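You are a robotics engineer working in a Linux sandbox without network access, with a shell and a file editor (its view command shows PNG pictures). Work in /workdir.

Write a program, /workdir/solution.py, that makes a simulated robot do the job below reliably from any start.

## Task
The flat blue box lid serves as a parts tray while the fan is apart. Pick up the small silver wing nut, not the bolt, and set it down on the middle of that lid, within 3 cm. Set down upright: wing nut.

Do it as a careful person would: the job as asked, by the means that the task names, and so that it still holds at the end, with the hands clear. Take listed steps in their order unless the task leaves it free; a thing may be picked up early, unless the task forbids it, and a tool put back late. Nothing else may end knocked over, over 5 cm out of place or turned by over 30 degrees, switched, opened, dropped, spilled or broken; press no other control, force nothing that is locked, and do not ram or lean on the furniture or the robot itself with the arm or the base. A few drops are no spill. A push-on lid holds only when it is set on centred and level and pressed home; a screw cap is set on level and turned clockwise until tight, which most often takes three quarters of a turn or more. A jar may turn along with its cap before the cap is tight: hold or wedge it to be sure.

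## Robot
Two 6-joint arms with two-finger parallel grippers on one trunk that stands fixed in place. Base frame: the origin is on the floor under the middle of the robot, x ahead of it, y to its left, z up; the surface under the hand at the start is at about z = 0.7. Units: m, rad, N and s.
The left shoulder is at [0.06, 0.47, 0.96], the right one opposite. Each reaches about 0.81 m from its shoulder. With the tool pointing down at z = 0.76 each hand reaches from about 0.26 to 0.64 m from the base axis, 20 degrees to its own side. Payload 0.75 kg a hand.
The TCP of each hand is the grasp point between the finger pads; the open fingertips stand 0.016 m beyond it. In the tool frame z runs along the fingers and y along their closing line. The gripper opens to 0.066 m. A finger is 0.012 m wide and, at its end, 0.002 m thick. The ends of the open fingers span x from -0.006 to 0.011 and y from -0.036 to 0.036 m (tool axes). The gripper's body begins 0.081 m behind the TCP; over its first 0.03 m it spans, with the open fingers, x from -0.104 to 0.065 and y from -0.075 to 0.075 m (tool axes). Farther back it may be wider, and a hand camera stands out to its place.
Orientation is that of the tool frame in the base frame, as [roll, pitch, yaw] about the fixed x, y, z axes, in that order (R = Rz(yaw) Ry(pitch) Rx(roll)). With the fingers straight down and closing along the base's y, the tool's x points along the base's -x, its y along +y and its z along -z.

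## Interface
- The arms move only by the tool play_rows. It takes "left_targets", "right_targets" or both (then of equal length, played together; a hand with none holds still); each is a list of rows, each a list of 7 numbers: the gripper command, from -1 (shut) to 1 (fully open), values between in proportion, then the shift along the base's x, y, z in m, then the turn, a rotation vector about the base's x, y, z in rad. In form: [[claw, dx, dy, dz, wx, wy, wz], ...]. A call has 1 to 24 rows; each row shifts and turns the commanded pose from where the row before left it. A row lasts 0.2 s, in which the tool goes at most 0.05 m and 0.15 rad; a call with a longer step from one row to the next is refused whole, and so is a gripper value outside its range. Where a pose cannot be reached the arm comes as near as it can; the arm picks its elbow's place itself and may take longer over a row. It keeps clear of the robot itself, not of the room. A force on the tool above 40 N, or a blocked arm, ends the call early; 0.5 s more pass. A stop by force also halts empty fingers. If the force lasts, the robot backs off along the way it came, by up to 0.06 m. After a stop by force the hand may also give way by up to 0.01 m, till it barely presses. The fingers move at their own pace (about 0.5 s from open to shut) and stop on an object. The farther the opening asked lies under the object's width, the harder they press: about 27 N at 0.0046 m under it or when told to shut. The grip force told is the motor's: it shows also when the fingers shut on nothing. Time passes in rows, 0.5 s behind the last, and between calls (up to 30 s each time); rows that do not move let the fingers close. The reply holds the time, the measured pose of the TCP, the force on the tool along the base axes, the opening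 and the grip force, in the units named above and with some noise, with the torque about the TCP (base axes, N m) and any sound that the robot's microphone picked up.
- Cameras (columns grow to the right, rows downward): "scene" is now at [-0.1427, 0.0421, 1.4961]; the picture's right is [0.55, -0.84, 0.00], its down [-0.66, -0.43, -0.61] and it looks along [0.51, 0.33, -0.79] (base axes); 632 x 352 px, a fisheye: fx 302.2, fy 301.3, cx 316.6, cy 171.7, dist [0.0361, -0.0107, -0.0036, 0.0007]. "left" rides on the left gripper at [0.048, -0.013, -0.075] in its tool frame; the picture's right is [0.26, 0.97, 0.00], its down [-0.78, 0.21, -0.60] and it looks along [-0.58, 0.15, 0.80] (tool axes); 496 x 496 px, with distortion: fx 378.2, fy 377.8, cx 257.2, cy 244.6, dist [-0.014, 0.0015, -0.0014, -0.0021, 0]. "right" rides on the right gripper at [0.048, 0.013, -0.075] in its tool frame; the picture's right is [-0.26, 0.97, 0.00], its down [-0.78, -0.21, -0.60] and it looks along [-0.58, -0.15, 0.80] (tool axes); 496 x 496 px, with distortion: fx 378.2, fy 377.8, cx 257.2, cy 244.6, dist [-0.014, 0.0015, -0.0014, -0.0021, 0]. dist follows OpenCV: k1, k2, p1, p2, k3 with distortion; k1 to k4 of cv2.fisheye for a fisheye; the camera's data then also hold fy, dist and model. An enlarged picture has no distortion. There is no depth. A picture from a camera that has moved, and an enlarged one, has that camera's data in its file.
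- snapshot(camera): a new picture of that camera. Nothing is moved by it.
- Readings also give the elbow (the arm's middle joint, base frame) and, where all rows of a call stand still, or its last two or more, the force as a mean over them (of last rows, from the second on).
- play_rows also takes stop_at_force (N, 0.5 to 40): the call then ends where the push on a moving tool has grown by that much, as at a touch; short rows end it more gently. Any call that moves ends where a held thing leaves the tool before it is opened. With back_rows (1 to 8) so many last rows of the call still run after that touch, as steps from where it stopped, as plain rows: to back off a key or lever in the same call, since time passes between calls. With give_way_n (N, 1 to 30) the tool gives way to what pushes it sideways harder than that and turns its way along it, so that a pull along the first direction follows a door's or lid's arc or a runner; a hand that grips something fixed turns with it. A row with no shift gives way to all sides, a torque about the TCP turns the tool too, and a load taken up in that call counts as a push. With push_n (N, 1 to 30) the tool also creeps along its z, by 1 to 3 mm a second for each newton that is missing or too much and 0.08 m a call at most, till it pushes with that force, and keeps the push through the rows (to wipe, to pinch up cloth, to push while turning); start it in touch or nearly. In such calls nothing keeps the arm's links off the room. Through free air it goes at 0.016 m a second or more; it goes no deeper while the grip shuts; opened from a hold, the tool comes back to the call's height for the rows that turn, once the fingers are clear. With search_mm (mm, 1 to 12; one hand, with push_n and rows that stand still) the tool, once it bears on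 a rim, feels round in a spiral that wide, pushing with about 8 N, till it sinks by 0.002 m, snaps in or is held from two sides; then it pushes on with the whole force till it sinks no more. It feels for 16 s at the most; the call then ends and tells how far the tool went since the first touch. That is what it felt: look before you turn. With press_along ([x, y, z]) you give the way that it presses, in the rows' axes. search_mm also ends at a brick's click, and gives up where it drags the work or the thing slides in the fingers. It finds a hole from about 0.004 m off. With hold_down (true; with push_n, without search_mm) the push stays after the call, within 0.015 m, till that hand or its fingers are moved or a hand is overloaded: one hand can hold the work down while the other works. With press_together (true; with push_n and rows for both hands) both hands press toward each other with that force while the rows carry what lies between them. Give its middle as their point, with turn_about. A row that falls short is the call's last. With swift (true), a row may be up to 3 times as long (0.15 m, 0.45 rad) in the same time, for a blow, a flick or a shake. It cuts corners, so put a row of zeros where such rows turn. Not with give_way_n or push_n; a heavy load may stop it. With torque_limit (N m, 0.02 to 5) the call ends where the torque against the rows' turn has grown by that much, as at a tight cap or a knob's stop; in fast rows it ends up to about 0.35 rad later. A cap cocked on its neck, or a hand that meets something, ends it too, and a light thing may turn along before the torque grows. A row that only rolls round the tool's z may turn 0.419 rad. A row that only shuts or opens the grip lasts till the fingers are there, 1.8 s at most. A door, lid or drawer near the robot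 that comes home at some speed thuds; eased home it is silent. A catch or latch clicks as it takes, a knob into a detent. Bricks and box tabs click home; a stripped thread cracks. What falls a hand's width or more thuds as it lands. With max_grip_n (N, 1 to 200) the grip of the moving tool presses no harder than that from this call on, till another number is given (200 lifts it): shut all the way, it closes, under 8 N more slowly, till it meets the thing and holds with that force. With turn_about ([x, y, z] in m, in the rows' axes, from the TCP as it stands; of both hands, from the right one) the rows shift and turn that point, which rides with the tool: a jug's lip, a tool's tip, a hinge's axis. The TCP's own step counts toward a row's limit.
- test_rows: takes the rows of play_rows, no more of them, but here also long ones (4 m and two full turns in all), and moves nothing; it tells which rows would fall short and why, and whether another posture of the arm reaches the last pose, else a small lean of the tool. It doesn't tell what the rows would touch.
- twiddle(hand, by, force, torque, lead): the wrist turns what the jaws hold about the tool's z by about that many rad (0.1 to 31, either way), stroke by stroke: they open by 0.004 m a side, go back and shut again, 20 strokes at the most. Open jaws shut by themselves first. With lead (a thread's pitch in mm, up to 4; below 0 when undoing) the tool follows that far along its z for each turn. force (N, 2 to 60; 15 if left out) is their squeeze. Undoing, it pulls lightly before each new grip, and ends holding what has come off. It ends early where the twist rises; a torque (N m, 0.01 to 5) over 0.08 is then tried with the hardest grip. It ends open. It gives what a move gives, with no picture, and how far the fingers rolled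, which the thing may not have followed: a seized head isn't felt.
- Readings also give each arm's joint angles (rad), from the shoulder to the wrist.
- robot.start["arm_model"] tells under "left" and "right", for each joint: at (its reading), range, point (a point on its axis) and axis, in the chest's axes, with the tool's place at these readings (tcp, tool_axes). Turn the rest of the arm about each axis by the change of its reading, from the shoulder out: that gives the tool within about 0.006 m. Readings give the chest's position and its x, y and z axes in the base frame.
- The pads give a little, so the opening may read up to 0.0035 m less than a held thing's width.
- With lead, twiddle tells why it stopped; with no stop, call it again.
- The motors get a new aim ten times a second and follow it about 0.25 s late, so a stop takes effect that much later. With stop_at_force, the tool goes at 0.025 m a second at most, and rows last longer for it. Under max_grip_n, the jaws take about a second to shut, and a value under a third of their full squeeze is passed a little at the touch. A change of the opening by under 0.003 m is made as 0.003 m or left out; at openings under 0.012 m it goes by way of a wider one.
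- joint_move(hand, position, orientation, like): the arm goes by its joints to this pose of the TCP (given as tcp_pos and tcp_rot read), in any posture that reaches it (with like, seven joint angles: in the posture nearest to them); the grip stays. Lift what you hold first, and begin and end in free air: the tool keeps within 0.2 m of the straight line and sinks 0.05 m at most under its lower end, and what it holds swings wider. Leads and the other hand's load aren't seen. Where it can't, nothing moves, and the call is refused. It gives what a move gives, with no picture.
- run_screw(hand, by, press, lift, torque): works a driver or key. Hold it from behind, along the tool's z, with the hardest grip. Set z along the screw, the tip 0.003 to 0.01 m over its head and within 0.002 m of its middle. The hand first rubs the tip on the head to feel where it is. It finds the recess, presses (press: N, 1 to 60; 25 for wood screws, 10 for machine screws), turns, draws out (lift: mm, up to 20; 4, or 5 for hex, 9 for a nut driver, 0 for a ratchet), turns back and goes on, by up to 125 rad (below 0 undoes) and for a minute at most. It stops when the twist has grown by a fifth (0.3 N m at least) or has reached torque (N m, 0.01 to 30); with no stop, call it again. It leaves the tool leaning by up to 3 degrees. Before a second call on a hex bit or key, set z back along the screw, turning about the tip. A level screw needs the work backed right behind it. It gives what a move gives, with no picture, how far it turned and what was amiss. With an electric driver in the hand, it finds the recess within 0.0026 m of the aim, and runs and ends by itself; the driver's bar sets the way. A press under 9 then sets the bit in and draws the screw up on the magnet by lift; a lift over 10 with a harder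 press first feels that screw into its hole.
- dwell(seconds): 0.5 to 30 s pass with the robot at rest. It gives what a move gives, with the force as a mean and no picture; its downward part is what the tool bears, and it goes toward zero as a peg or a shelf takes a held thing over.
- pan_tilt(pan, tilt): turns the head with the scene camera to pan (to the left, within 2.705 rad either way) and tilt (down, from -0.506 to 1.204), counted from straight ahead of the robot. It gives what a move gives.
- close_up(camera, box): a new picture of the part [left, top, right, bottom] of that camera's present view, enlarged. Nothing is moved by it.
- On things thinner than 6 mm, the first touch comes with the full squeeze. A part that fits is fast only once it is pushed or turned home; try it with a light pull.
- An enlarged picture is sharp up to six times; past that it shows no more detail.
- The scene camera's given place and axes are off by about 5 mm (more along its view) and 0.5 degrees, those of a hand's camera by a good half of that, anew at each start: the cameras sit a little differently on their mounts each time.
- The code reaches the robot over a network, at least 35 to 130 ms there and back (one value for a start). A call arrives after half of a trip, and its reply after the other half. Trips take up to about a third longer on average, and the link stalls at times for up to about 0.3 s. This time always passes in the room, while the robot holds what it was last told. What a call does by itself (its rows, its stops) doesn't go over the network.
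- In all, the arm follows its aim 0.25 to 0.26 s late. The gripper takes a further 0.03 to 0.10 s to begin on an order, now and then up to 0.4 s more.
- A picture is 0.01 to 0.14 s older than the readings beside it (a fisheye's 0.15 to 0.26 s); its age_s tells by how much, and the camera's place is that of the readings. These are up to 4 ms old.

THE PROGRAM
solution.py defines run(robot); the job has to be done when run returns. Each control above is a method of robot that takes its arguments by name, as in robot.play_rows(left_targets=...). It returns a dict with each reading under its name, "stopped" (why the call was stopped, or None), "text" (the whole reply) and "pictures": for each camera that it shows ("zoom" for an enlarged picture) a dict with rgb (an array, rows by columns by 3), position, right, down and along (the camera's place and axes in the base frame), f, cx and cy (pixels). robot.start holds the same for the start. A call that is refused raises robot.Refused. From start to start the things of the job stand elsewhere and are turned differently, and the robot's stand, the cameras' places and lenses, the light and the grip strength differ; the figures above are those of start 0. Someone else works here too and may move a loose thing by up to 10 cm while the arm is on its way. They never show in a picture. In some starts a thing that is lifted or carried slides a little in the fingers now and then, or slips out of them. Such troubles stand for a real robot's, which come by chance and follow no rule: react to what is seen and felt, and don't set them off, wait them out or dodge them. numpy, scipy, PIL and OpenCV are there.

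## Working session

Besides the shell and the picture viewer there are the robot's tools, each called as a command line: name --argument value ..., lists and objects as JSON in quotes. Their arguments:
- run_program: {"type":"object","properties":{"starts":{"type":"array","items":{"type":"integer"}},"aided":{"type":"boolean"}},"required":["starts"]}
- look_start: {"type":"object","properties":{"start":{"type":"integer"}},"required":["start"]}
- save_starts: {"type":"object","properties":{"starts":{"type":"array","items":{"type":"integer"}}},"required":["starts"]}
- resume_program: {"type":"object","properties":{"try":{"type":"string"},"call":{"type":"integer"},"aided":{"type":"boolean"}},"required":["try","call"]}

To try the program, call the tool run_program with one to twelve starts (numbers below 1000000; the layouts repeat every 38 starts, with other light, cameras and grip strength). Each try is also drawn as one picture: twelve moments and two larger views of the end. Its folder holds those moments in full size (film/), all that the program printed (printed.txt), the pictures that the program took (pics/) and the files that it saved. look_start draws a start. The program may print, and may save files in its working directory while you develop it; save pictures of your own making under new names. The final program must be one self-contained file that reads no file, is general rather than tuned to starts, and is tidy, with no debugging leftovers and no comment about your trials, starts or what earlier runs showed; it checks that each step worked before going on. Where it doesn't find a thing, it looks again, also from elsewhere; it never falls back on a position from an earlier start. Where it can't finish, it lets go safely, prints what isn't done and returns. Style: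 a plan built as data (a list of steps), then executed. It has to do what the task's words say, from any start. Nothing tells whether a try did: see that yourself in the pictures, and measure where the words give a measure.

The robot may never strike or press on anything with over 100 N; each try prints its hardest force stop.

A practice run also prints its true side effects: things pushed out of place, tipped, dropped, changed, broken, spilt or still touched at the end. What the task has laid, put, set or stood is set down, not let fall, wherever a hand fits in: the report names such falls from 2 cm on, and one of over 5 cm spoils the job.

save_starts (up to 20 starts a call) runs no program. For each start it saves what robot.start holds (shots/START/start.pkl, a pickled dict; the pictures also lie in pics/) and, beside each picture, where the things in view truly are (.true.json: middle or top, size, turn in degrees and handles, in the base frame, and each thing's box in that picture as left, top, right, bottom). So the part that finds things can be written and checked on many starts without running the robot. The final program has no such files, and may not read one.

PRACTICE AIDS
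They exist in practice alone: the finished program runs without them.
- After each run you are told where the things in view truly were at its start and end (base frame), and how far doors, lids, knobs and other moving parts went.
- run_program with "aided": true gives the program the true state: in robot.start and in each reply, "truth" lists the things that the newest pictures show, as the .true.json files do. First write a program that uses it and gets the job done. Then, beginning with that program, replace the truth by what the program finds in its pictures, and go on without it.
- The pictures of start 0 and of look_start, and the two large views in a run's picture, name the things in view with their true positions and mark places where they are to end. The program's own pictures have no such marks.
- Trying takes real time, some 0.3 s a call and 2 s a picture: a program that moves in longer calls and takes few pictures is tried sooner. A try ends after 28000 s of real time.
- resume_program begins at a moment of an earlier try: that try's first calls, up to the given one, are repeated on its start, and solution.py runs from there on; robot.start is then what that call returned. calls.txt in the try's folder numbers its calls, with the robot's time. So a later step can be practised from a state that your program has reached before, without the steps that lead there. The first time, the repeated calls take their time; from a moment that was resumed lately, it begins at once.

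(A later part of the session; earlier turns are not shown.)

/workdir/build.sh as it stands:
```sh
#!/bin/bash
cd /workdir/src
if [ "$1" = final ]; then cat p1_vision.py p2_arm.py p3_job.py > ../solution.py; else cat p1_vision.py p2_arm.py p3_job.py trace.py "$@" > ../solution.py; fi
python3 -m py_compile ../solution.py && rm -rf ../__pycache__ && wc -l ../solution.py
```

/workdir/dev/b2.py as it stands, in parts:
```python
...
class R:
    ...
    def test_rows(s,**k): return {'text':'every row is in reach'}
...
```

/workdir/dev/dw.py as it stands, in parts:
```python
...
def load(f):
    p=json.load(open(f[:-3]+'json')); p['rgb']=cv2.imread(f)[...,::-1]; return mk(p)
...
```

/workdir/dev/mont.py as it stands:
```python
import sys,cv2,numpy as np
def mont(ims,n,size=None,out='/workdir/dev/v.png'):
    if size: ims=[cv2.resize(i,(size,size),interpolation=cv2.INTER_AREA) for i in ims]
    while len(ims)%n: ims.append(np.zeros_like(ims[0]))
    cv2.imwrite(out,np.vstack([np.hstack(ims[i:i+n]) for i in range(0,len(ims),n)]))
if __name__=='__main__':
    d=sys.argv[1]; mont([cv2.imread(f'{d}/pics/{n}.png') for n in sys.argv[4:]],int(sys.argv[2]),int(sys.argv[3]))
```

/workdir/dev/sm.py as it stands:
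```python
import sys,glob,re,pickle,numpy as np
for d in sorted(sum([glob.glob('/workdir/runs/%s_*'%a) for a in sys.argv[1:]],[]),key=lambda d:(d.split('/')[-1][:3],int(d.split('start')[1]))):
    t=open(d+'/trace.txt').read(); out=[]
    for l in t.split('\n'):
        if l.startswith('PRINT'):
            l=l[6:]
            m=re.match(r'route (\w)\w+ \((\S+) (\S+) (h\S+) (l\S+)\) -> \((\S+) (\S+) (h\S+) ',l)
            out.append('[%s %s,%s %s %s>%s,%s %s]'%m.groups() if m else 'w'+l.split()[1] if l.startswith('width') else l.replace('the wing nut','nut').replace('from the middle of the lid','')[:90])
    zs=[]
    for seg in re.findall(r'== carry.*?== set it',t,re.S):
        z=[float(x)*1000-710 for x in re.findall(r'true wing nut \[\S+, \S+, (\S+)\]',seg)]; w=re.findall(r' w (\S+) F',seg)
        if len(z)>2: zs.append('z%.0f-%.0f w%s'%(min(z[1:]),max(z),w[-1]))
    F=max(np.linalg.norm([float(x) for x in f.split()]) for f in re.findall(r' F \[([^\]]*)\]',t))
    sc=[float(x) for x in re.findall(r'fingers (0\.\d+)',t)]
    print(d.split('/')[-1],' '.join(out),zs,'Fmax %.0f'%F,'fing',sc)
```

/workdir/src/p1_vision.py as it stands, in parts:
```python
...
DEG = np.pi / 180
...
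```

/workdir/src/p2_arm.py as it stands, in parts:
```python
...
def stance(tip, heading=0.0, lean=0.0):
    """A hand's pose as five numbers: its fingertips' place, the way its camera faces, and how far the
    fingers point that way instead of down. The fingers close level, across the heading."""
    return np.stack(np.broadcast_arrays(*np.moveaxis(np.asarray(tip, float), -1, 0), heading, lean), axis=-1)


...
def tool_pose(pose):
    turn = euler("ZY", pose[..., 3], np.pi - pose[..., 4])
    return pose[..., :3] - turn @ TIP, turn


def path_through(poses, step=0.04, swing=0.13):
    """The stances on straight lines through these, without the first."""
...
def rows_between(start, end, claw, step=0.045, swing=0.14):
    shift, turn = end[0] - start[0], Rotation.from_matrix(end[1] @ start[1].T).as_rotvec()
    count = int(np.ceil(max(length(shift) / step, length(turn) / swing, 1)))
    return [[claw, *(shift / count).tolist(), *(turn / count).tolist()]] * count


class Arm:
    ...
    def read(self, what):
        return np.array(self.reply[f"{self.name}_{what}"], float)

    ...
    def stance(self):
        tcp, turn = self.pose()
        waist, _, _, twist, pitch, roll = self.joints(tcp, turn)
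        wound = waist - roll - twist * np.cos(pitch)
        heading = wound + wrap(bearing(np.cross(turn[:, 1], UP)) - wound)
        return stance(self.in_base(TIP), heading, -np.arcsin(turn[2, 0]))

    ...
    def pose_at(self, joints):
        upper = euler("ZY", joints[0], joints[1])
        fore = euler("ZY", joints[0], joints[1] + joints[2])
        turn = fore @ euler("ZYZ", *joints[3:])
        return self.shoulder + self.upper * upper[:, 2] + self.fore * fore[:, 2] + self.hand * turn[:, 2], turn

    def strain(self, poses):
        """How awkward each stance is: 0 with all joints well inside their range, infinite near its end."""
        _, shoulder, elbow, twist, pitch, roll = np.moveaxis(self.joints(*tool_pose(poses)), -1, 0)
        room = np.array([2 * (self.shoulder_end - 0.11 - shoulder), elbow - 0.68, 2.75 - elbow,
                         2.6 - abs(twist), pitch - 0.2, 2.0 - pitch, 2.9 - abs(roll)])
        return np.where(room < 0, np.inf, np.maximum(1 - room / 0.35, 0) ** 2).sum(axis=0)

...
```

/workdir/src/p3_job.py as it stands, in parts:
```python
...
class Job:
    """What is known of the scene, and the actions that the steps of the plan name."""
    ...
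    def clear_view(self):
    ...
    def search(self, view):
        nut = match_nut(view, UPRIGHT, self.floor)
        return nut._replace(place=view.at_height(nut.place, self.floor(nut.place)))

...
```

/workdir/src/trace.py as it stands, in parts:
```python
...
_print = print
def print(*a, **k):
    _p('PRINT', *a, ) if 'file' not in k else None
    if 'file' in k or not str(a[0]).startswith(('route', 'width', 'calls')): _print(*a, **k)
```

run_program --starts '[4,31,26,30,34,23,27,28,40,41,42,43]' --aided true

```text
start 4: the program ran to its end; ended at 53 s after 55 calls; force stops 0; side effects: none; picture: runs/015_start4/film.png
truly, at the start (base frame, m): wing nut middle [0.306, -0.066, 0.71], turned -119.0 degrees; box lid middle [0.305, 0.276, 0.712], turned -176.0 degrees; bolt middle [0.4, -0.12, 0.709], turned -90.0 degrees; paint brush middle [0.51, -0.23, 0.708], turned 5.0 degrees; sponge middle [0.63, -0.065, 0.716]
truly, at the end (base frame, m): wing nut middle [0.312, 0.275, 0.729], turned -119.0 degrees; box lid middle [0.306, 0.275, 0.712], turned -176.0 degrees; fourth rim clip of the small front guard middle [0.597, -0.423, 0.779], turned to 70.0 degrees (shut 0.0, open 70.0); paint brush middle [0.51, -0.23, 0.708], turned 5.0 degrees; bolt middle [0.4, -0.12, 0.709], turned -90.0 degrees; black sling bag middle [0.481, -0.696, 0.722]
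truly, parts that move: fourth rim clip of the small front guard turns from 0 (shut) to 70 (open) degrees: 70 at the start, 70 to 70 on the way, 70 at the end
Done: the wing nut stands 4 mm from the middle of the lid.

start 31: the program ran to its end; ended at 126 s after 128 calls; force stops 0; side effects: none; picture: runs/015_start31/film.png
truly, at the start (base frame, m): box lid middle [0.346, 0.118, 0.712], turned 127.0 degrees; bolt middle [0.45, -0.17, 0.709], turned -90.0 degrees; paint brush middle [0.56, -0.28, 0.708], turned 5.0 degrees; fourth rim clip of the small front guard middle [0.647, -0.473, 0.779], turned to 70.0 degrees (shut 0.0, open 70.0); sponge middle [0.68, -0.115, 0.716]; washing up bowl middle [0.79, 0.14, 0.775], turned -90.0 degrees
truly, at the end (base frame, m): wing nut middle [0.352, 0.113, 0.729], turned -150.0 degrees; box lid middle [0.347, 0.116, 0.712], turned 127.0 degrees; paint brush middle [0.56, -0.28, 0.708], turned 5.0 degrees; bolt middle [0.45, -0.17, 0.709], turned -90.0 degrees; fourth rim clip of the small front guard middle [0.647, -0.473, 0.779], turned to 70.0 degrees (shut 0.0, open 70.0)
truly, parts that move: fourth rim clip of the small front guard turns from 0 (shut) to 70 (open) degrees: 70 at the start, 70 to 70 on the way, 70 at the end
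Could not come nearer: the wing nut is not where it was.
Done: the wing nut stands 4 mm from the middle of the lid.

start 26: the program ran to its end; ended at 106 s after 113 calls; force stops 0; side effects: none; picture: runs/015_start26/film.png
truly, at the start (base frame, m): box lid middle [0.463, 0.052, 0.712], turned -7.0 degrees; bolt middle [0.55, -0.17, 0.709], turned -90.0 degrees; paint brush middle [0.66, -0.28, 0.708], turned 5.0 degrees; fourth rim clip of the small front guard middle [0.747, -0.473, 0.779], turned to 70.0 degrees (shut 0.0, open 70.0)
truly, at the end (base frame, m): wing nut middle [0.468, 0.048, 0.729], turned 105.0 degrees; box lid middle [0.464, 0.051, 0.712], turned -6.0 degrees; bolt middle [0.55, -0.17, 0.709], turned -90.0 degrees; paint brush middle [0.66, -0.28, 0.708], turned 5.0 degrees; fourth rim clip of the small front guard middle [0.747, -0.473, 0.779], turned to 70.0 degrees (shut 0.0, open 70.0)
truly, parts that move: fourth rim clip of the small front guard turns from 0 (shut) to 70 (open) degrees: 70 at the start, 70 to 70 on the way, 70 at the end
Could not hover over the wing nut: the wing nut is not where it was.
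Done: the wing nut stands 7 mm from the middle of the lid.

start 30: the program ran to its end; ended at 130 s after 141 calls; force stops 0; side effects: none; picture: runs/015_start30/film.png
truly, at the start (base frame, m): box lid middle [0.454, 0.122, 0.712], turned -87.0 degrees; bolt middle [0.45, -0.17, 0.709], turned -90.0 degrees; paint brush middle [0.56, -0.28, 0.708], turned 5.0 degrees; washing up bowl middle [0.79, 0.14, 0.775], turned -90.0 degrees; sponge middle [0.68, -0.115, 0.716]
truly, at the end (base frame, m): wing nut middle [0.46, 0.116, 0.729], turned -91.0 degrees; box lid middle [0.455, 0.118, 0.712], turned -87.0 degrees; paint brush middle [0.56, -0.28, 0.708], turned 5.0 degrees; bolt middle [0.45, -0.17, 0.709], turned -90.0 degrees; fourth rim clip of the small front guard middle [0.647, -0.473, 0.779], turned to 70.0 degrees (shut 0.0, open 70.0)
truly, parts that move: fourth rim clip of the small front guard turns from 0 (shut) to 70 (open) degrees: 70 at the start, 70 to 70 on the way, 70 at the end
Done: the wing nut stands 8 mm from the middle of the lid.

start 34: the program ran to its end; ended at 96 s after 105 calls; force stops 0; side effects: none; picture: runs/015_start34/film.png
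truly, at the start (base frame, m): box lid middle [0.371, 0.152, 0.712], turned 4.0 degrees; bolt middle [0.45, -0.22, 0.709], turned -90.0 degrees; paint brush middle [0.56, -0.33, 0.708], turned 5.0 degrees; sponge middle [0.68, -0.165, 0.716]; fourth rim clip of the small front guard middle [0.647, -0.523, 0.779], turned to 70.0 degrees (shut 0.0, open 70.0); washing up bowl middle [0.79, 0.09, 0.775], turned -90.0 degrees
truly, at the end (base frame, m): wing nut middle [0.374, 0.153, 0.729], turned 90.0 degrees; box lid middle [0.371, 0.151, 0.712], turned 4.0 degrees; bolt middle [0.45, -0.22, 0.709], turned -90.0 degrees; paint brush middle [0.56, -0.33, 0.708], turned 5.0 degrees; fourth rim clip of the small front guard middle [0.647, -0.523, 0.779], turned to 70.0 degrees (shut 0.0, open 70.0)
truly, parts that move: fourth rim clip of the small front guard turns from 0 (shut) to 70 (open) degrees: 70 at the start, 70 to 70 on the way, 70 at the end
Done: the wing nut stands 1 mm from the middle of the lid.

start 23: the program ran to its end; ended at 105 s after 111 calls; force stops 0; side effects: none; picture: runs/015_start23/film.png
truly, at the start (base frame, m): wing nut middle [0.362, -0.101, 0.71], turned -89.0 degrees; box lid middle [0.397, 0.131, 0.712], turned -18.0 degrees; bolt middle [0.5, -0.12, 0.709], turned -90.0 degrees; paint brush middle [0.61, -0.23, 0.708], turned 5.0 degrees; sponge middle [0.73, -0.065, 0.716]
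truly, at the end (base frame, m): wing nut middle [0.403, 0.127, 0.729], turned -92.0 degrees; box lid middle [0.397, 0.131, 0.712], turned -18.0 degrees; fourth rim clip of the small front guard middle [0.697, -0.423, 0.779], turned to 70.0 degrees (shut 0.0, open 70.0); paint brush middle [0.61, -0.23, 0.708], turned 5.0 degrees; bolt middle [0.5, -0.12, 0.709], turned -90.0 degrees
truly, parts that move: fourth rim clip of the small front guard turns from 0 (shut) to 70 (open) degrees: 70 at the start, 70 to 70 on the way, 70 at the end
Done: the wing nut stands 6 mm from the middle of the lid.

start 27: the program ran to its end; ended at 198 s after 220 calls; force stops 0; side effects: none; picture: runs/015_start27/film.png
truly, at the start (base frame, m): wing nut middle [0.425, -0.044, 0.71], turned 5.0 degrees; box lid middle [0.366, 0.205, 0.712], turned -3.0 degrees; bolt middle [0.5, -0.12, 0.709], turned -90.0 degrees; paint brush middle [0.61, -0.23, 0.708], turned 5.0 degrees
truly, at the end (base frame, m): wing nut middle [0.374, 0.213, 0.729], turned -1.0 degrees; box lid middle [0.366, 0.209, 0.712], turned -4.0 degrees; fourth rim clip of the small front guard middle [0.697, -0.423, 0.779], turned to 70.0 degrees (shut 0.0, open 70.0); paint brush middle [0.61, -0.23, 0.708], turned 5.0 degrees; bolt middle [0.5, -0.12, 0.709], turned -90.0 degrees
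truly, parts that move: fourth rim clip of the small front guard turns from 0 (shut) to 70 (open) degrees: 70 at the start, 70 to 70 on the way, 70 at the end
Could not put the fingers round the hub: the fingers do not settle beside the hub.
Done: the wing nut stands 7 mm from the middle of the lid.

start 28: the program ran to its end; ended at 80 s after 76 calls; force stops 0; side effects: none; picture: runs/015_start28/film.png
truly, at the start (base frame, m): wing nut middle [0.312, -0.074, 0.71], turned 9.0 degrees; box lid middle [0.324, 0.235, 0.712], turned -176.0 degrees; bolt middle [0.45, -0.12, 0.709], turned -90.0 degrees; washing up bowl middle [0.79, 0.19, 0.775], turned -90.0 degrees; paint brush middle [0.56, -0.23, 0.708], turned 5.0 degrees
truly, at the end (base frame, m): wing nut middle [0.333, 0.239, 0.729], turned 26.0 degrees; box lid middle [0.324, 0.235, 0.712], turned -176.0 degrees; fourth rim clip of the small front guard middle [0.647, -0.423, 0.779], turned to 70.0 degrees (shut 0.0, open 70.0); paint brush middle [0.56, -0.23, 0.708], turned 5.0 degrees; bolt middle [0.45, -0.12, 0.709], turned -90.0 degrees
truly, parts that move: fourth rim clip of the small front guard turns from 0 (shut) to 70 (open) degrees: 70 at the start, 70 to 70 on the way, 70 at the end
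Could not come nearer: the wing nut is not where it was.
Done: the wing nut stands 8 mm from the middle of the lid.

start 40: the program ran to its end; ended at 100 s after 107 calls; force stops 0; side effects: none; picture: runs/015_start40/film.png
truly, at the start (base frame, m): box lid middle [0.314, 0.172, 0.712], turned 119.0 degrees; bolt middle [0.4, -0.17, 0.709], turned -90.0 degrees; paint brush middle [0.51, -0.28, 0.708], turned 5.0 degrees; sponge middle [0.63, -0.115, 0.716]; washing up bowl middle [0.74, 0.14, 0.775], turned -90.0 degrees
truly, at the end (base frame, m): wing nut middle [0.317, 0.176, 0.729], turned 34.0 degrees; box lid middle [0.31, 0.179, 0.712], turned 119.0 degrees; fourth rim clip of the small front guard middle [0.597, -0.473, 0.779], turned to 70.0 degrees (shut 0.0, open 70.0); paint brush middle [0.51, -0.28, 0.708], turned 5.0 degrees; bolt middle [0.4, -0.17, 0.709], turned -90.0 degrees
truly, parts that move: fourth rim clip of the small front guard turns from 0 (shut) to 70 (open) degrees: 70 at the start, 70 to 70 on the way, 70 at the end
Done: the wing nut stands 5 mm from the middle of the lid.

start 41: the program ran to its end; ended at 598 s after 1159 calls; force stops 0; side effects: wing nut was dragged, not carried; picture: runs/015_start41/film.png
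truly, at the start (base frame, m): box lid middle [0.333, 0.159, 0.712], turned -10.0 degrees; bolt middle [0.4, -0.17, 0.709], turned -90.0 degrees; paint brush middle [0.51, -0.28, 0.708], turned 5.0 degrees; sponge middle [0.63, -0.115, 0.716]; washing up bowl middle [0.74, 0.14, 0.775], turned -90.0 degrees; third rim clip of the small front guard middle [0.815, -0.393, 0.779], turned to 70.0 degrees (shut 0.0, open 70.0)
truly, at the end (base frame, m): wing nut middle [0.166, -0.134, 0.71], turned 176.0 degrees; box lid middle [0.333, 0.159, 0.712], turned -10.0 degrees; fourth rim clip of the small front guard middle [0.597, -0.473, 0.779], turned to 70.0 degrees (shut 0.0, open 70.0); paint brush middle [0.51, -0.28, 0.708], turned 5.0 degrees; bolt middle [0.4, -0.17, 0.709], turned -90.0 degrees
truly, parts that move: third rim clip of the small front guard turns from 0 (shut) to 70 (open) degrees: 70 at the start, 70 to 70 on the way, 70 at the end; fourth rim clip of the small front guard turns from 0 (shut) to 70 (open) degrees: 70 at the start, 70 to 70 on the way, 70 at the end
Could not hover over the wing nut: the wing nut is not where it was.
Could not choose a hand and a route: no hand can bring the wing nut to the lid.
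Could not choose a hand and a route: no hand can bring the wing nut to the lid.
Could not choose a hand and a route: no hand can bring the wing nut to the lid.
Could not choose a hand and a route: no hand can bring the wing nut to the lid.
Could not choose a hand and a route: no hand can bring the wing nut to the lid.
Could not choose a hand and a route: no hand can bring the wing nut to the lid.
Could not choose a hand and a route: no hand can bring the wing nut to the lid.
Not done: the wing nut does not stand on the middle of the lid.

start 42: the program ran to its end; ended at 57 s after 59 calls; force stops 0; side effects: none; picture: runs/015_start42/film.png
truly, at the start (base frame, m): wing nut middle [0.306, -0.066, 0.71], turned -119.0 degrees; box lid middle [0.305, 0.276, 0.712], turned -176.0 degrees; bolt middle [0.4, -0.12, 0.709], turned -90.0 degrees; paint brush middle [0.51, -0.23, 0.708], turned 5.0 degrees; sponge middle [0.63, -0.065, 0.716]
truly, at the end (base frame, m): wing nut middle [0.318, 0.278, 0.729], turned -120.0 degrees; box lid middle [0.305, 0.276, 0.712], turned -176.0 degrees; fourth rim clip of the small front guard middle [0.597, -0.423, 0.779], turned to 70.0 degrees (shut 0.0, open 70.0); paint brush middle [0.51, -0.23, 0.708], turned 5.0 degrees; bolt middle [0.4, -0.12, 0.709], turned -90.0 degrees; black sling bag middle [0.481, -0.696, 0.722]
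truly, parts that move: fourth rim clip of the small front guard turns from 0 (shut) to 70 (open) degrees: 70 at the start, 70 to 70 on the way, 70 at the end
Done: the wing nut stands 10 mm from the middle of the lid.

start 43: the program ran to its end; ended at 134 s after 143 calls; force stops 0; side effects: none; picture: runs/015_start43/film.png
truly, at the start (base frame, m): box lid middle [0.39, 0.157, 0.712], turned 169.0 degrees; bolt middle [0.5, -0.22, 0.709], turned -90.0 degrees; paint brush middle [0.61, -0.33, 0.708], turned 5.0 degrees; sponge middle [0.73, -0.165, 0.716]
truly, at the end (base frame, m): wing nut middle [0.388, 0.154, 0.729], turned 95.0 degrees; box lid middle [0.386, 0.156, 0.712], turned 169.0 degrees; bolt middle [0.5, -0.22, 0.709], turned -90.0 degrees; paint brush middle [0.61, -0.33, 0.708], turned 5.0 degrees; fourth rim clip of the small front guard middle [0.697, -0.523, 0.779], turned to 70.0 degrees (shut 0.0, open 70.0)
truly, parts that move: fourth rim clip of the small front guard turns from 0 (shut) to 70 (open) degrees: 70 at the start, 70 to 70 on the way, 70 at the end
Could not hover over the wing nut: the wing nut is not where it was.
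Done: the wing nut stands 2 mm from the middle of the lid.
```

```bash
cd /workdir; python3 dev/sm.py 015 | cut -c1-420; grep -v "test" runs/015_start41/trace.txt | head -70; grep "test" runs/015_start41/trace.txt | sed -n 3,160p | cut -c1-160 | awk 'NR%12==0'
```

```text
015_start4 [l 0.306,-0.071 h61 l-20>0.306,0.274 h60] w11.8 Done: nut stands 4 mm . calls 55 ['z39-42 w11.8'] Fmax 31 fing [0.42]
015_start23 [l 0.361,-0.098 h-87 l30>0.398,0.133 h-90] w11.5 Done: nut stands 6 mm . calls 111 ['z40-44 w11.5'] Fmax 30 fing [0.39]
015_start26 [r 0.320,-0.159 h38 l0>0.300,-0.020 h45] Could not hover over nut: nut is not where it was. [r 0.304,-0.223 h31 l0>0.300,-0.020 h45] w11.4 [l 0.297,-0.020 h42 l-10>0.453,0.045 h105] w11.4 Done: nut stands 7 mm . calls 113 ['z38-40 w11.4', 'z39-41 w11.4'] Fmax 28 fing [0.43, 0.4]
015_start27 [r 0.425,-0.047 h184 l-10>0.331,0.010 h195] Could not put the fingers round the hub: the fingers do not settle beside the hub. [r 0.425,-0.048 h4 l10>0.301,0.010 h0] w11.7 [l 0.300,0.011 h-180 l0>0.368,0.203 h-180] w11.7 Done: nut stands 7 mm . calls 220 ['z39-42 w11.7', 'z39-41 w11.7'] Fmax 38 fing [0.29, 0.39, 0.39]
015_start28 [r 0.317,-0.077 h8 l5>0.300,0.010 h15] Could not come nearer: nut is not where it was. [l 0.379,-0.043 h-191 l-20>0.335,0.237 h-150] w11.9 Done: nut stands 8 mm . calls 76 ['z40-44 w11.9'] Fmax 29 fing [0.3, 0.41, 0.43]
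015_start30 [r 0.242,-0.108 h-40 l-15>0.390,0.011 h-90] w11.5 [l 0.401,0.009 h90 l-10>0.459,0.123 h90] w11.5 Done: nut stands 8 mm . calls 141 ['z37-40 w11.5', 'z39-45 w11.5'] Fmax 28 fing [0.32, 0.37, 0.4]
015_start31 [r 0.277,-0.165 h27 l5>0.330,0.010 h30] Could not come nearer: nut is not where it was. [r 0.328,-0.160 h207 l-5>0.330,0.010 h210] w11.6 [l 0.331,0.008 h-153 l0>0.354,0.108 h-150] w11.6 Done: nut stands 4 mm . calls 128 ['z36-41 w11.6', 'z43-44 w11.6'] Fmax 25 fing [0.37, 0.38]
015_start34 [r 0.282,-0.206 h-34 l-15>0.300,0.071 h-90] w11.6 [l 0.303,0.073 h-87 l0>0.364,0.154 h-90] w11.6 Done: nut stands 1 mm . calls 105 ['z34-39 w11.6', 'z40-42 w11.6'] Fmax 23 fing [0.44, 0.36, 0.44]
015_start40 [r 0.292,-0.144 h42 l5>0.300,0.010 h45] w11.6 [l 0.299,0.015 h50 l0>0.320,0.169 h45] w11.6 Done: nut stands 5 mm . calls 107 ['z36-40 w11.6', 'z42-44 w11.6'] Fmax 24 fing [0.33, 0.43, 0.41]
015_start41 [r 0.238,-0.131 h0 l-15>0.300,0.071 h-90] Could not hover over nut: nut is not where it was. Could not choose a hand and a route: no hand can bring nut to the lid. Could not choose a hand and a route: no hand can bring nut to the lid. Could not choose a hand and a route: no hand can bring nut to the lid. Could not choose a hand and a route: no hand can bring nut to the lid. Could not choose a hand and a r
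015_start42 [l 0.321,-0.070 h73 l-20>0.326,0.277 h60] w11.7 Done: nut stands 10 mm . calls 59 ['z39-43 w11.7'] Fmax 26 fing [0.41]
015_start43 [r 0.303,-0.157 h132 l20>0.361,0.071 h60] Could not hover over nut: nut is not where it was. [r 0.356,-0.189 h-52 l-20>0.300,0.101 h-90] w11.5 [l 0.300,0.102 h-86 l0>0.397,0.158 h-90] w11.5 Done: nut stands 2 mm . calls 143 ['z36-40 w11.5', 'z40-41 w11.5'] Fmax 30 fing [0.45, 0.37]
== clear the view #0
      #2 l n8 tip [360.8 416.9 263.4] w 66.0 F [13.7 -2.6 -0.8] t 2.3  
                     true box lid [0.333, 0.159, 0.712] -10.0 0
                     true bolt [0.4, -0.17, 0.709] -90.0 0
      #4 r n8 tip [ 360.  -378.2  266.2] w 66.0 F [12.3  4.7  0.5] t 4.7  
== find the lid #6
   #7 lid 0.48 [324.9 153.5   0. ] [0.333, 0.159, 0.712]
== find the wing nut #7
   #8 nut 0.23 [ 400.8 -296.     0.2] yaw 36 tilt 2.3 px/mm 1.8 cpu 1.7 ([0.234, -0.121, 0.71], -177.0, 0)
   #9 nut 0.22 [240.2  66.8  18.7] yaw 124 tilt 2.6 px/mm 2.0 cpu 1.0 ([0.234, -0.121, 0.71], -177.0, 0)
   #10 nut 0.28 [ 400.3 -295.6    0.8] yaw 63 tilt 1.9 px/mm 1.7 cpu 1.3 ([0.234, -0.121, 0.71], -177.0, 0)
   #11 nut 0.24 [ 846.1 -285.4    0.7] yaw 146 tilt 3.3 px/mm 1.6 cpu 1.7 ([0.234, -0.121, 0.71], -177.0, 0)
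      #13 r n9 tip [319.3 -83.2 173.9] w 66.0 F [-14.6 -16.5  -1.6] t 15.5  
   #14 nut 0.26 [ 404.8 -316.7   -1.6] yaw 151 tilt 1.9 px/mm 1.1 cpu 2.8 ([0.234, -0.121, 0.71], -177.0, 0)
   #15 nut 0.28 [ 407.2 -323.    -8. ] yaw 150 tilt 4.2 px/mm 4.6 cpu 0.5 ([0.234, -0.121, 0.71], -177.0, 0)
      #17 r n10 tip [ 360.  -378.2  266.4] w 66.0 F [12.5  4.4  3.2] t 21.7  
      #19 r n6 tip [ 318.9 -242.7  182.4] w 66.0 F [-12.1  -7.8  -0.6] t 23.7  
   #20 nut 0.36 [ 404.  -302.1    5.8] yaw 24 tilt 1.6 px/mm 1.3 cpu 3.6 ([0.234, -0.121, 0.71], -177.0, 0)
   #21 nut 0.24 [ 405.2 -302.4   -0.8] yaw 27 tilt 1.7 px/mm 4.1 cpu 0.5 ([0.234, -0.121, 0.71], -177.0, 0)
      #23 r n7 tip [ 361.2 -377.2  263.7] w 66.0 F [13.5  4.1  2.6] t 30.2  
      #25 l n10 tip [321.4 104.2 176.7] w 66.0 F [-13.8  13.9  -1.8] t 33.0  
   #26 nut 0.30 [362.3  27.4  18.2] yaw 139 tilt 3.3 px/mm 1.5 cpu 2.9 ([0.234, -0.121, 0.71], -177.0, 0)
   #27 nut 0.33 [363.2  25.7  20.4] yaw 139 tilt 4.4 px/mm 4.5 cpu 0.4 ([0.234, -0.121, 0.71], -177.0, 0)
      #29 l n11 tip [359.8 416.9 266.3] w 66.0 F [13.1 -3.1  2.1] t 39.5  
      #31 r n24 tip [ 300.6 -146.   159.1] w 66.0 F [ -8.9 -11.    0.1] t 45.2  
      #32 r n1 tip [ 297.8 -135.   154.6] w 66.0 F [ -8.8 -11.5  -1.6] t 46.0  
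   #33 nut 0.40 [ 237.7 -130.5   -2.7] yaw -1 tilt 1.2 px/mm 1.5 cpu 2.2 ([0.234, -0.121, 0.71], -177.0, 0)
   #34 nut 0.51 [ 239.5 -131.     1.2] yaw -180 tilt 0.8 px/mm 4.4 cpu 0.4 ([0.234, -0.121, 0.71], -177.0, 0)
      #36 r n24 tip [ 354.3 -346.2  253.3] w 66.0 F [ 1.7  1.1 -9. ] t 54.5  
                     true wing nut [0.234, -0.121, 0.71] -177.0 0
      #37 r n3 tip [ 363.2 -378.4  264.2] w 66.0 F [ 0.3  0.5 -8.5] t 55.7  
== choose a hand and a route #37
   route right (0.238 -0.131 h0 l-15) -> (0.300 0.071 h-90 l-15) 
PRINT route right (0.238 -0.131 h0 l-15) -> (0.300 0.071 h-90 l-15) 
== see where the fingertips are #39
   #40 fingers 0.32 [ 3.   0.8 -1.8]
      #41 r n5 tip [ 358.3 -233.5  205.5] w 66.0 F [-9.6 -8.8  1. ] t 58.0  
   #42 fingers 0.39 [ 2.8  2.4 -1. ]
== hover over the wing nut #42
      #43 r n10 tip [ 253.7 -133.    70.1] w 29.9 F [1.7 1.7 5.5] t 61.0  
   #44 nut 0.22 [ 305.  -104.8    3. ] yaw -159 tilt 6.6 px/mm 3.2 cpu 0.4 ([0.188, -0.13, 0.71], 178.0, 0)
   #45 nut 0.24 [ 293.9 -106.8    5.3] yaw -167 tilt 3.0 px/mm 2.2 cpu 0.8 ([0.188, -0.13, 0.71], 178.0, 0)
!! Setback('the wing nut is not where it was')
PRINT Could not hover over the wing nut: the wing nut is not where it was.
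      #46 r n1 tip [ 253.5 -133.4   68.8] w 29.9 F [1.5 0.9 4.3] t 63.3  
      #47 r n6 tip [ 255.8 -131.3  127.4] w 29.9 F [ -1.2   0.7 -10.2] t 65.2  
== clear the view #47
      #49 r n13 tip [ 360.6 -376.3  263.6] w 29.9 F [ 1.4  1.  -9.6] t 68.5  
== find the lid #49
   #50 lid 0.48 [324.9 153.5   0. ] [0.333, 0.159, 0.712]
== find the wing nut #50
   #51 nut 0.27 [ 398.4 -295.     0.7] yaw 57 tilt 5.0 px/mm 1.7 cpu 1.4 ([0.188, -0.13, 0.71], 178.0, 0)
   #52 nut 0.24 [ 399.6 -293.8    0.7] yaw 46 tilt 0.4 px/mm 1.8 cpu 1.6 ([0.188, -0.13, 0.71], 178.0, 0)
   #53 nut 0.23 [432.5  36.7  17.4] yaw 120 tilt 1.2 px/mm 1.8 cpu 1.3 ([0.188, -0.13, 0.71], 178.0, 0)
   #54 nut 0.28 [ 399.4 -295.1   -0.5] yaw 60 tilt 5.9 px/mm 1.7 cpu 1.6 ([0.188, -0.13, 0.71], 178.0, 0)
   #55 nut 0.23 [ 846.1 -285.3    0.7] yaw 147 tilt 3.4 px/mm 1.6 cpu 1.5 ([0.188, -0.13, 0.71], 178.0, 0)
      #57 r n9 tip [319.7 -83.1 176.4] w 29.9 F [-14.4 -15.7  -1. ] t 79.6  
   #58 nut 0.26 [ 400.8 -164.1   -6. ] yaw 154 tilt 2.2 px/mm 1.2 cpu 3.0 ([0.188, -0.13, 0.71], 178.0, 0)
   #59 nut 0.23 [ 410.6 -164.8   -0. ] yaw 156 tilt 4.4 px/mm 4.1 cpu 0.4 ([0.188, -0.13, 0.71], 178.0, 0)
      #61 r n10 tip [ 362.9 -376.1  268.6] w 29.9 F [12.2  3.7  3.4] t 86.0  
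      #63 r n6 tip [ 318.9 -245.   181.9] w 29.9 F [-12.   -8.2  -1.4] t 88.1  
   #64 nut 0.35 [ 403.3 -301.5    6.5] yaw 22 tilt 1.0 px/mm 1.3 cpu 3.0 ([0.188, -0.13, 0.71], 178.0, 0)
   #65 nut 0.27 [ 405.6 -303.2   -1.1] yaw 14 tilt 6.3 px/mm 4.2 cpu 0.5 ([0.188, -0.13, 0.71], 178.0, 0)
      #67 r n7 tip [ 361.2 -376.8  262.1] w 29.9 F [13.5  4.9  1.7] t 94.0  
      #69 l n10 tip [320.7 103.8 177. ] w 66.0 F [-13.   14.5  -2. ] t 96.8  
   #70 nut 0.31 [361.6  26.2  16.9] yaw 139 tilt 4.5 px/mm 1.5 cpu 3.2 ([0.188, -0.13, 0.71], 178.0, 0)
   #71 nut 0.34 [360.1  27.9  22. ] yaw 139 tilt 4.4 px/mm 4.5 cpu 0.4 ([0.188, -0.13, 0.71], 178.0, 0)
      #73 l n11 tip [361.9 417.1 267.6] w 66.0 F [13.3 -2.9  2. ] t 103.7  
      #75 r n24 tip [ 302.4 -145.7  160.9] w 29.9 F [ -8.5 -10.5  -0.6] t 109.2  
      #76 r n1 tip [ 298.4 -133.6  156.2] w 29.9 F [ -9.  -13.3   0.6] t 110.2  
      #56 test every row is in reach
      #86 test right hand would fall short: row 5, 6, 7 (row 5: the arm would meet the robot's body; short by 0.061 m and 0.017 rad; no clear posture reaches th
      #98 test right hand would fall short: row 2, 3, 4 (row 2: the arm would meet the robot's body; short by 0.06 m and 0.0 rad; no clear posture reaches the l
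      #110 test right hand would fall short: row 3, 4 (row 3: the arm would meet the robot's body; short by 0.066 m and 0.0 rad; no clear posture reaches the la
      #122 test right hand would fall short: row 6, 7 (row 6: the arm would meet the robot's body; short by 0.019 m and 0.0 rad; no clear posture reaches the la
      #134 test right hand would fall short: row 1, 2, 3, 4 (row 1: the arm would meet the robot's body; short by 0.026 m and 0.035 rad; no clear posture reache
      #146 test right hand would fall short: row 2, 3, 4 (row 2: the arm would meet the robot's body; short by 0.057 m and 0.0 rad; no clear posture reaches the
      #158 test right hand would fall short: row 2, 3, 4 (row 2: the arm would meet the robot's body; short by 0.055 m and 0.0 rad; no clear posture reaches the
      #170 test right hand would fall short: row 1, 2, 3, 4 (row 1: the arm would meet the robot's body; short by 0.005 m and 0.0 rad; no clear posture reaches 
      #182 test right hand would fall short: row 6, 7 (row 6: the arm would meet the robot's body; short by 0.041 m and 0.0 rad; no clear posture reaches the la
      #194 test right hand would fall short: row 2, 3, 4 (row 2: the arm would meet the robot's body; short by 0.057 m and 0.0 rad; no clear posture reaches the
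      #220 test every row is in reach
      #243 test right hand would fall short: row 3, 4 (row 3: the arm would meet the robot's body; short by 0.044 m and 0.0 rad; no clear posture reaches the la
```

```bash
cd /workdir; grep -v "test" runs/015_start41/trace.txt | grep -o "(\[.*" | uniq -c; grep -v test runs/015_start41/trace.txt | sed -n 70,90p | cut -c1-170; grep -n "true wing" runs/015_start41/trace.txt; grep -n -B12 -A3 -m1 "(\[0.1[67]" runs/015_start41/trace.txt | cut -c1-170 | grep -v test; ls runs/015_start41/pics | head -70 | tr '\n' ' '
```

```text
     12 ([0.234, -0.121, 0.71], -177.0, 0)
     13 ([0.188, -0.13, 0.71], 178.0, 0)
     93 ([0.166, -0.134, 0.71], 176.0, 0)
      #76 r n1 tip [ 298.4 -133.6  156.2] w 29.9 F [ -9.  -13.3   0.6] t 110.2  
   #77 nut 0.38 [ 166.9 -140.3   -4.2] yaw 173 tilt 1.7 px/mm 1.2 cpu 1.8 ([0.166, -0.134, 0.71], 176.0, 0)
   #78 nut 0.48 [ 168.9 -141.    -0.9] yaw 173 tilt 1.2 px/mm 4.2 cpu 0.4 ([0.166, -0.134, 0.71], 176.0, 0)
      #80 r n24 tip [ 357.4 -357.7  255. ] w 29.9 F [  1.2   1.  -10.1] t 118.2  
                     true wing nut [0.166, -0.134, 0.71] 176.0 0
      #81 r n2 tip [ 363.1 -378.5  262.3] w 29.9 F [ 0.9  1.2 -8.6] t 119.2  
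== choose a hand and a route #81
!! Setback('no hand can bring the wing nut to the lid')
PRINT Could not choose a hand and a route: no hand can bring the wing nut to the lid.
== clear the view #201
      #203 r n4 tip [ 359.9 -381.2  257.9] w 29.9 F [-11.4  -2.8  -4.1] t 136.1  
== find the lid #203
   #204 lid 0.48 [324.9 153.5   0. ] [0.333, 0.159, 0.712]
== find the wing nut #204
   #205 nut 0.27 [302.4  11.    2. ] yaw 169 tilt 2.8 px/mm 1.6 cpu 1.8 ([0.166, -0.134, 0.71], 176.0, 0)
   #206 nut 0.23 [ 400.3 -296.     0.8] yaw 35 tilt 2.1 px/mm 1.8 cpu 1.4 ([0.166, -0.134, 0.71], 176.0, 0)
   #207 nut 0.22 [535.9  75.9   1.4] yaw 169 tilt 2.7 px/mm 1.7 cpu 1.5 ([0.166, -0.134, 0.71], 176.0, 0)
   #208 nut 0.27 [ 400.  -295.9    0.1] yaw 58 tilt 0.1 px/mm 1.7 cpu 1.6 ([0.166, -0.134, 0.71], 176.0, 0)
   #209 nut 0.21 [ 843.5 -286.3   -0.1] yaw 4 tilt 0.6 px/mm 1.7 cpu 1.5 ([0.166, -0.134, 0.71], 176.0, 0)
      #211 r n9 tip [319.2 -83.2 179.7] w 29.9 F [-13.8 -14.1  -1.4] t 147.6  
   #212 nut 0.28 [ 398.9 -163.8    0.4] yaw 153 tilt 1.5 px/mm 1.2 cpu 3.1 ([0.166, -0.134, 0.71], 176.0, 0)
40:                     true wing nut [0.234, -0.121, 0.71] -177.0 0
95:                     true wing nut [0.166, -0.134, 0.71] 176.0 0
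79-   #65 nut 0.27 [ 405.6 -303.2   -1.1] yaw 14 tilt 6.3 px/mm 4.2 cpu 0.5 ([0.188, -0.13, 0.71], 178.0, 0)
81-      #67 r n7 tip [ 361.2 -376.8  262.1] w 29.9 F [13.5  4.9  1.7] t 94.0  
83-      #69 l n10 tip [320.7 103.8 177. ] w 66.0 F [-13.   14.5  -2. ] t 96.8  
84-   #70 nut 0.31 [361.6  26.2  16.9] yaw 139 tilt 4.5 px/mm 1.5 cpu 3.2 ([0.188, -0.13, 0.71], 178.0, 0)
85-   #71 nut 0.34 [360.1  27.9  22. ] yaw 139 tilt 4.4 px/mm 4.5 cpu 0.4 ([0.188, -0.13, 0.71], 178.0, 0)
87-      #73 l n11 tip [361.9 417.1 267.6] w 66.0 F [13.3 -2.9  2. ] t 103.7  
89-      #75 r n24 tip [ 302.4 -145.7  160.9] w 29.9 F [ -8.5 -10.5  -0.6] t 109.2  
90-      #76 r n1 tip [ 298.4 -133.6  156.2] w 29.9 F [ -9.  -13.3   0.6] t 110.2  
91:   #77 nut 0.38 [ 166.9 -140.3   -4.2] yaw 173 tilt 1.7 px/mm 1.2 cpu 1.8 ([0.166, -0.134, 0.71], 176.0, 0)
92-   #78 nut 0.48 [ 168.9 -141.    -0.9] yaw 173 tilt 1.2 px/mm 4.2 cpu 0.4 ([0.166, -0.134, 0.71], 176.0, 0)
94-      #80 r n24 tip [ 357.4 -357.7  255. ] w 29.9 F [  1.2   1.  -10.1] t 118.2  
000_left.json 000_left.png 000_right.json 000_right.png 000_scene.json 000_scene.png 007_scene.json 007_scene.png 008_zoom.json 008_zoom.png 009_zoom.json 009_zoom.png 010_zoom.json 010_zoom.png 011_zoom.json 011_zoom.png 012_zoom.json 012_zoom.png 016_zoom.json 016_zoom.png 017_zoom.json 017_zoom.png 024_zoom.json 024_zoom.png 025_zoom.json 025_zoom.png 031_zoom.json 031_zoom.png 032_zoom.json 032_zoom.png 040_zoom.json 040_zoom.png 041_zoom.json 041_zoom.png 048_zoom.json 048_zoom.png 050_zoom.json 050_zoom.png 053_zoom.json 053_zoom.png 054_zoom.json 054_zoom.png 060_zoom.json 060_zoom.png 061_zoom.json 061_zoom.png 062_zoom.json 062_zoom.png 063_zoom.json 063_zoom.png 064_zoom.json 064_zoom.png 066_zoom.json 066_zoom.png 070_zoom.json 070_zoom.png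 071_zoom.json 071_zoom.png 077_zoom.json 077_zoom.png 078_zoom.json 078_zoom.png 085_zoom.json 085_zoom.png 086_zoom.json 086_zoom.png 094_zoom.json 094_zoom.png 095_zoom.json 095_zoom.png 
```

View /workdir/runs/015_start41/film.png

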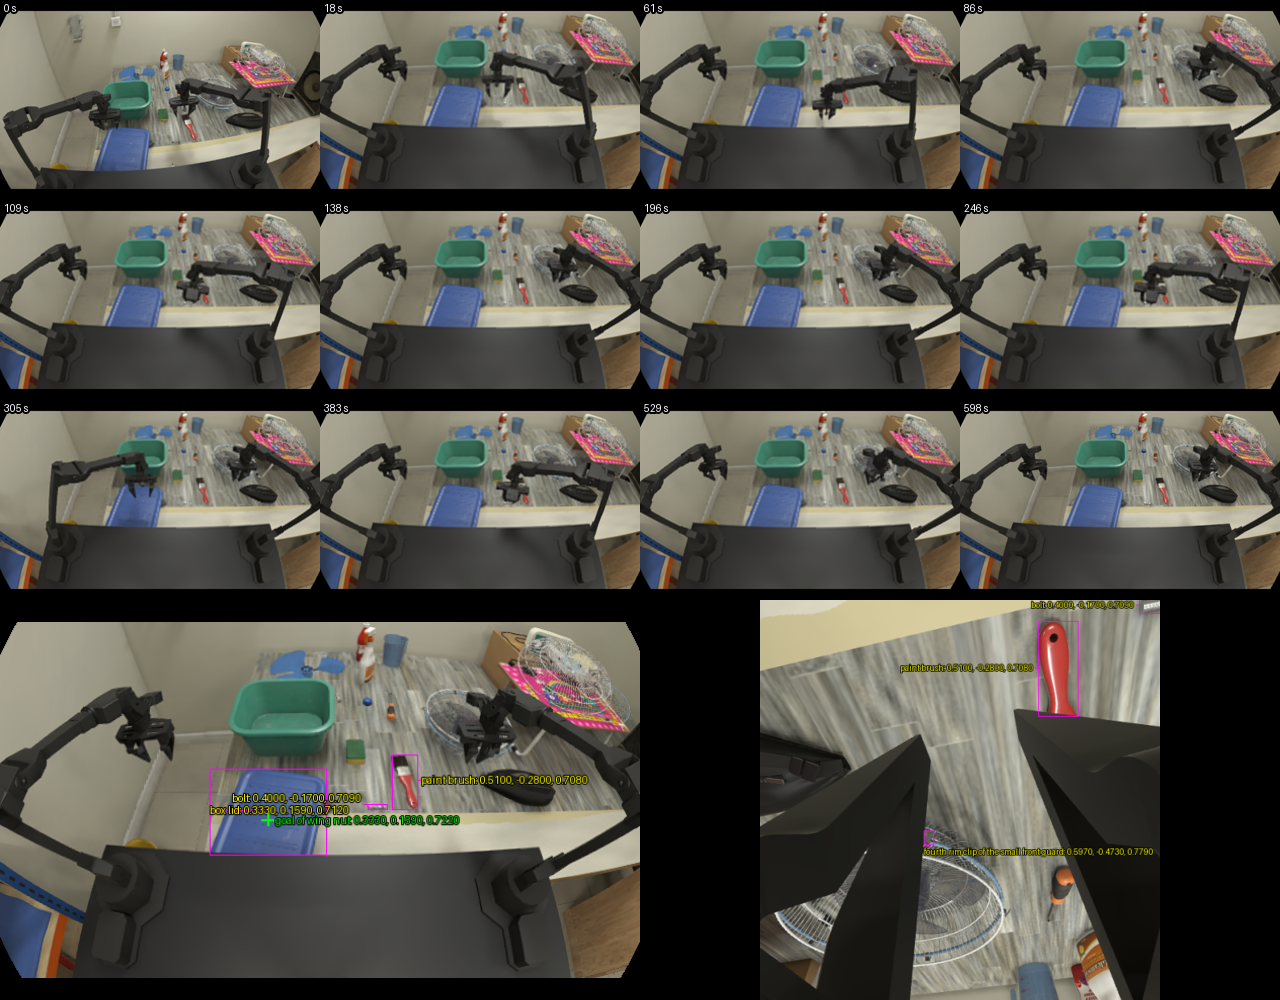

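```bash
cd /workdir; cat > src/t_map.py <<'E'

import re
def run(robot):
    job=Job(robot); job.clear_view(); arm=job.arms['right']; out=open('map.txt','w')
    for h in (-90,-60,-30,0,30,60,90,120,150,180,210):
        for l in (-35,-30,-20,0,20,35,45):
            line=[]
            for z in (0.70,0.74,0.78):
                a=stance((0.33,-0.15,z),h*DEG,l*DEG); b=stance((0.08,-0.15,z),h*DEG,l*DEG)
                poses=path_through([arm.stance(),a],np.inf,0.8); n=len(poses)
                poses=list(poses)+list(np.linspace(a,b,24-n+1)[1:])
                marks=[arm.pose_at(arm.aim)]+[tool_pose(p) for p in poses]
                rows=[rows_between(p,q,1.0,np.inf,np.inf)[0] for p,q in zip(marks,marks[1:])]
                t=robot.test_rows(right_targets=rows)['text']
                m=re.search(r'\(row (\d+): (.*?); short by (\S+) m',t)
                if m:
                    k=int(m[1])-1; ok=np.isfinite(arm.strain(poses[k]))
                    line.append('%3.0f%s%s'%((poses[k][0]+float(m[3]))*1000,'b' if 'body' in m[2] else '?','' if ok else '!'))
                else: line.append('all')
            _print('h%d l%d'%(h,l),*line,file=out,flush=True)
E
./build.sh t_map.py
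```

```text
959 ../solution.py
```

run_program --starts '[41]' --aided true

```text
start 41: the program ran to its end; ended at 35 s after 237 calls; force stops 0; side effects: none; picture: runs/016_start41/film.png
truly, at the start (base frame, m): box lid middle [0.333, 0.159, 0.712], turned -10.0 degrees; bolt middle [0.4, -0.17, 0.709], turned -90.0 degrees; paint brush middle [0.51, -0.28, 0.708], turned 5.0 degrees; sponge middle [0.63, -0.115, 0.716]; washing up bowl middle [0.74, 0.14, 0.775], turned -90.0 degrees; third rim clip of the small front guard middle [0.815, -0.393, 0.779], turned to 70.0 degrees (shut 0.0, open 70.0)
truly, at the end (base frame, m): box lid middle [0.333, 0.159, 0.712], turned -10.0 degrees; fourth rim clip of the small front guard middle [0.597, -0.473, 0.779], turned to 70.0 degrees (shut 0.0, open 70.0); paint brush middle [0.51, -0.28, 0.708], turned 5.0 degrees; bolt middle [0.4, -0.17, 0.709], turned -90.0 degrees
truly, parts that move: third rim clip of the small front guard turns from 0 (shut) to 70 (open) degrees: 70 at the start, 70 to 70 on the way, 70 at the end; fourth rim clip of the small front guard turns from 0 (shut) to 70 (open) degrees: 70 at the start, 70 to 70 on the way, 70 at the end
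```

```bash
cd /workdir; awk '{if($1!=p){printf "\n%s:",$1;p=$1} printf " | %s %s %s %s",$2,$3,$4,$5}' runs/016_start41/map.txt
```

```text
h-90: | l-35 253b 253b 237b | l-30 253b 253b 237b | l-20 253b 253b 235b | l0 253b 238b 232b | l20 253b 253b 235b | l35 253b 253b 237b | l45 253b 253b 238b
h-60: | l-35 222b 222b 217b | l-30 226b 226b 218b | l-20 234b 228b 222b | l0 249b 241b 230b | l20 268b 264b 245b | l35 280b 280b 257b | l45 286b 286b 262b
h-30: | l-35 194b 195b 200b | l-30 199b 199b 199b | l-20 208b 208b 203b | l0 228b 228b 215b | l20 259b 252b 237b | l35 295b 280b 263b | l45 329b 302b 272b
h0: | l-35 172b 174b 182b | l-30 182b 175b 182b | l-20 203b 179b 182b | l0 239b 228b 191b | l20 269b 269b 214b | l35 309b 284b 284b | l45 342b 316b 291b
h30: | l-35 192b 194b 198b | l-30 197b 197b 199b | l-20 207b 207b 202b | l0 236b 226b 215b | l20 263b 264b 234b | l35 292b 279b 275b | l45 320b! 295b! 285b
h60: | l-35 220b 220b 217b | l-30 223b 222b 218b | l-20 230b 228b 222b | l0 247b 240b 229b | l20 266b! 261b! 242b | l35 418?! 277b! 257b! | l45 453?! 430?! 403?!
h90: | l-35 251b 251b 235b | l-30 250b 250b 235b | l-20 251b 251b 234b | l0 251b 237b 230b | l20 250b 250b 234b | l35 250b 252b 236b | l45 250b! 250b! 236b
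h120: | l-35 282b 282b 276b | l-30 278b 276b 262b | l-20 271b 267b 247b | l0 253b 242b 233b | l20 233b 229b 223b | l35 223b 222b 217b | l45 216b 216b 214b
h150: | l-35 328b 335b 330b | l-30 330b 330b 311b | l-20 318b 314b 242b | l0 278b 231b 221b | l20 209b 209b 206b | l35 194b 196b 198b | l45 184b 193b 198b
h180: | l-35 378b 370b 341b | l-30 371b 359b 324b | l-20 335b 328b 220b | l0 286b 207b 198b | l20 182b 182b 183b | l35 165b 177b 182b | l45 154b 173b 182b
h210: | l-35 343b 373b 334b | l-30 393b 360b 312b | l-20 320b! 317b 244b | l0 280b 233b 223b | l20 211b 211b 207b | l35 197b 198b 200b | l45 186b 194b 199b
```

```bash
cd /workdir; python3 dev/mont.py runs/015_start41 3 400 016_zoom 024_zoom 031_zoom 040_zoom 053_zoom 094_zoom; python3 - <<'E'
import json,glob,numpy as np,re
extra={int(x.split('start')[1]):json.load(open(x+'/truth.json'))[1] for x in glob.glob('runs/010_*')}
L=[]
for s in range(38):
    t=extra.get(s,{})
    for c in ['scene','left','right']:
        for th in json.load(open(f'shots/{s}/pics/000_{c}.true.json'))['things']: t.setdefault(th['name'],th)
    if 'wing nut' in t: L.append((t['wing nut']['centre'][0],t['wing nut']['centre'][1],int(t['wing nut']['yaw']%180),s,t['bolt']['centre'][0] if 'bolt' in t else 0))
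print(sorted(L)[:22])
for d in sorted(glob.glob('runs/01[2345]_*')):
    t=open(d+'/trace.txt').read(); t=t.split('== grip the hub')[0]
    p=[tuple(float(x) for x in m) for m in re.findall(r'\(\[(\S+), (\S+), \S+\], (\S+),',t)]
    q=[p[0]]
    for a in p:
        if abs(a[0]-q[-1][0])+abs(a[1]-q[-1][1])>0.008: q.append(a)
    if len(q)>1: print(d[5:],q,'moved %.0f mm dir %.0f'%(1e3*np.hypot(q[-1][0]-q[0][0],q[-1][1]-q[0][1]),np.degrees(np.arctan2(q[-1][1]-q[0][1],q[-1][0]-q[0][0]))))
E
```

```text
[(0.234, -0.121, 3, 3, 0.4), (0.238, 0.0, 148, 33, 0.339), (0.24, -0.207, 177, 14, 0.45), (0.245, -0.06, 171, 18, 0.45), (0.273, -0.073, 178, 10, 0.45), (0.277, -0.151, 135, 24, 0.45), (0.283, -0.175, 37, 6, 0.5), (0.287, -0.137, 43, 2, 0.4), (0.297, -0.158, 131, 5, 0.5), (0.297, -0.132, 151, 20, 0.4), (0.305, -0.024, 167, 36, 0.45), (0.306, -0.066, 61, 4, 0.4), (0.31, -0.155, 37, 1, 0.4), (0.312, -0.074, 9, 28, 0.45), (0.315, -0.197, 9, 29, 0.4), (0.318, -0.166, 137, 15, 0.55), (0.335, -0.168, 24, 17, 0.45), (0.337, -0.093, 69, 7, 0.45), (0.342, -0.12, 27, 9, 0.55), (0.349, -0.151, 88, 11, 0.5), (0.356, -0.173, 17, 16, 0.5), (0.356, -0.107, 17, 12, 0.45)]
012_start12 [(0.356, -0.107, 17.0), (0.374, -0.033, 14.0)] moved 76 mm dir 76
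013_start22 [(0.438, -0.151, -89.0), (0.423, -0.241, -78.0)] moved 91 mm dir -99
013_start33 [(0.238, 0.0, -32.0), (0.199, -0.056, -36.0)] moved 68 mm dir -125
013_start8 [(0.37, -0.169, 80.0), (0.393, -0.114, 90.0)] moved 60 mm dir 67
013_start9 [(0.342, -0.12, 27.0), (0.393, -0.183, 34.0)] moved 81 mm dir -51
014_start16 [(0.356, -0.173, -163.0), (0.414, -0.229, -163.0)] moved 81 mm dir -44
014_start17 [(0.335, -0.168, -156.0), (0.265, -0.177, -147.0)] moved 71 mm dir -173
014_start4 [(0.306, -0.066, -119.0), (0.305, -0.142, -120.0), (0.304, -0.157, -118.0)] moved 91 mm dir -91
015_start26 [(0.329, -0.152, 39.0), (0.312, -0.216, 33.0)] moved 66 mm dir -105
015_start28 [(0.312, -0.074, 9.0), (0.372, -0.04, 2.0)] moved 69 mm dir 30
015_start31 [(0.272, -0.157, -152.0), (0.322, -0.152, -152.0)] moved 50 mm dir 6
015_start41 [(0.234, -0.121, -177.0), (0.188, -0.13, 178.0), (0.166, -0.134, 176.0)] moved 69 mm dir -169
015_start43 [(0.297, -0.158, 131.0), (0.35, -0.189, 128.0)] moved 61 mm dir -30
```

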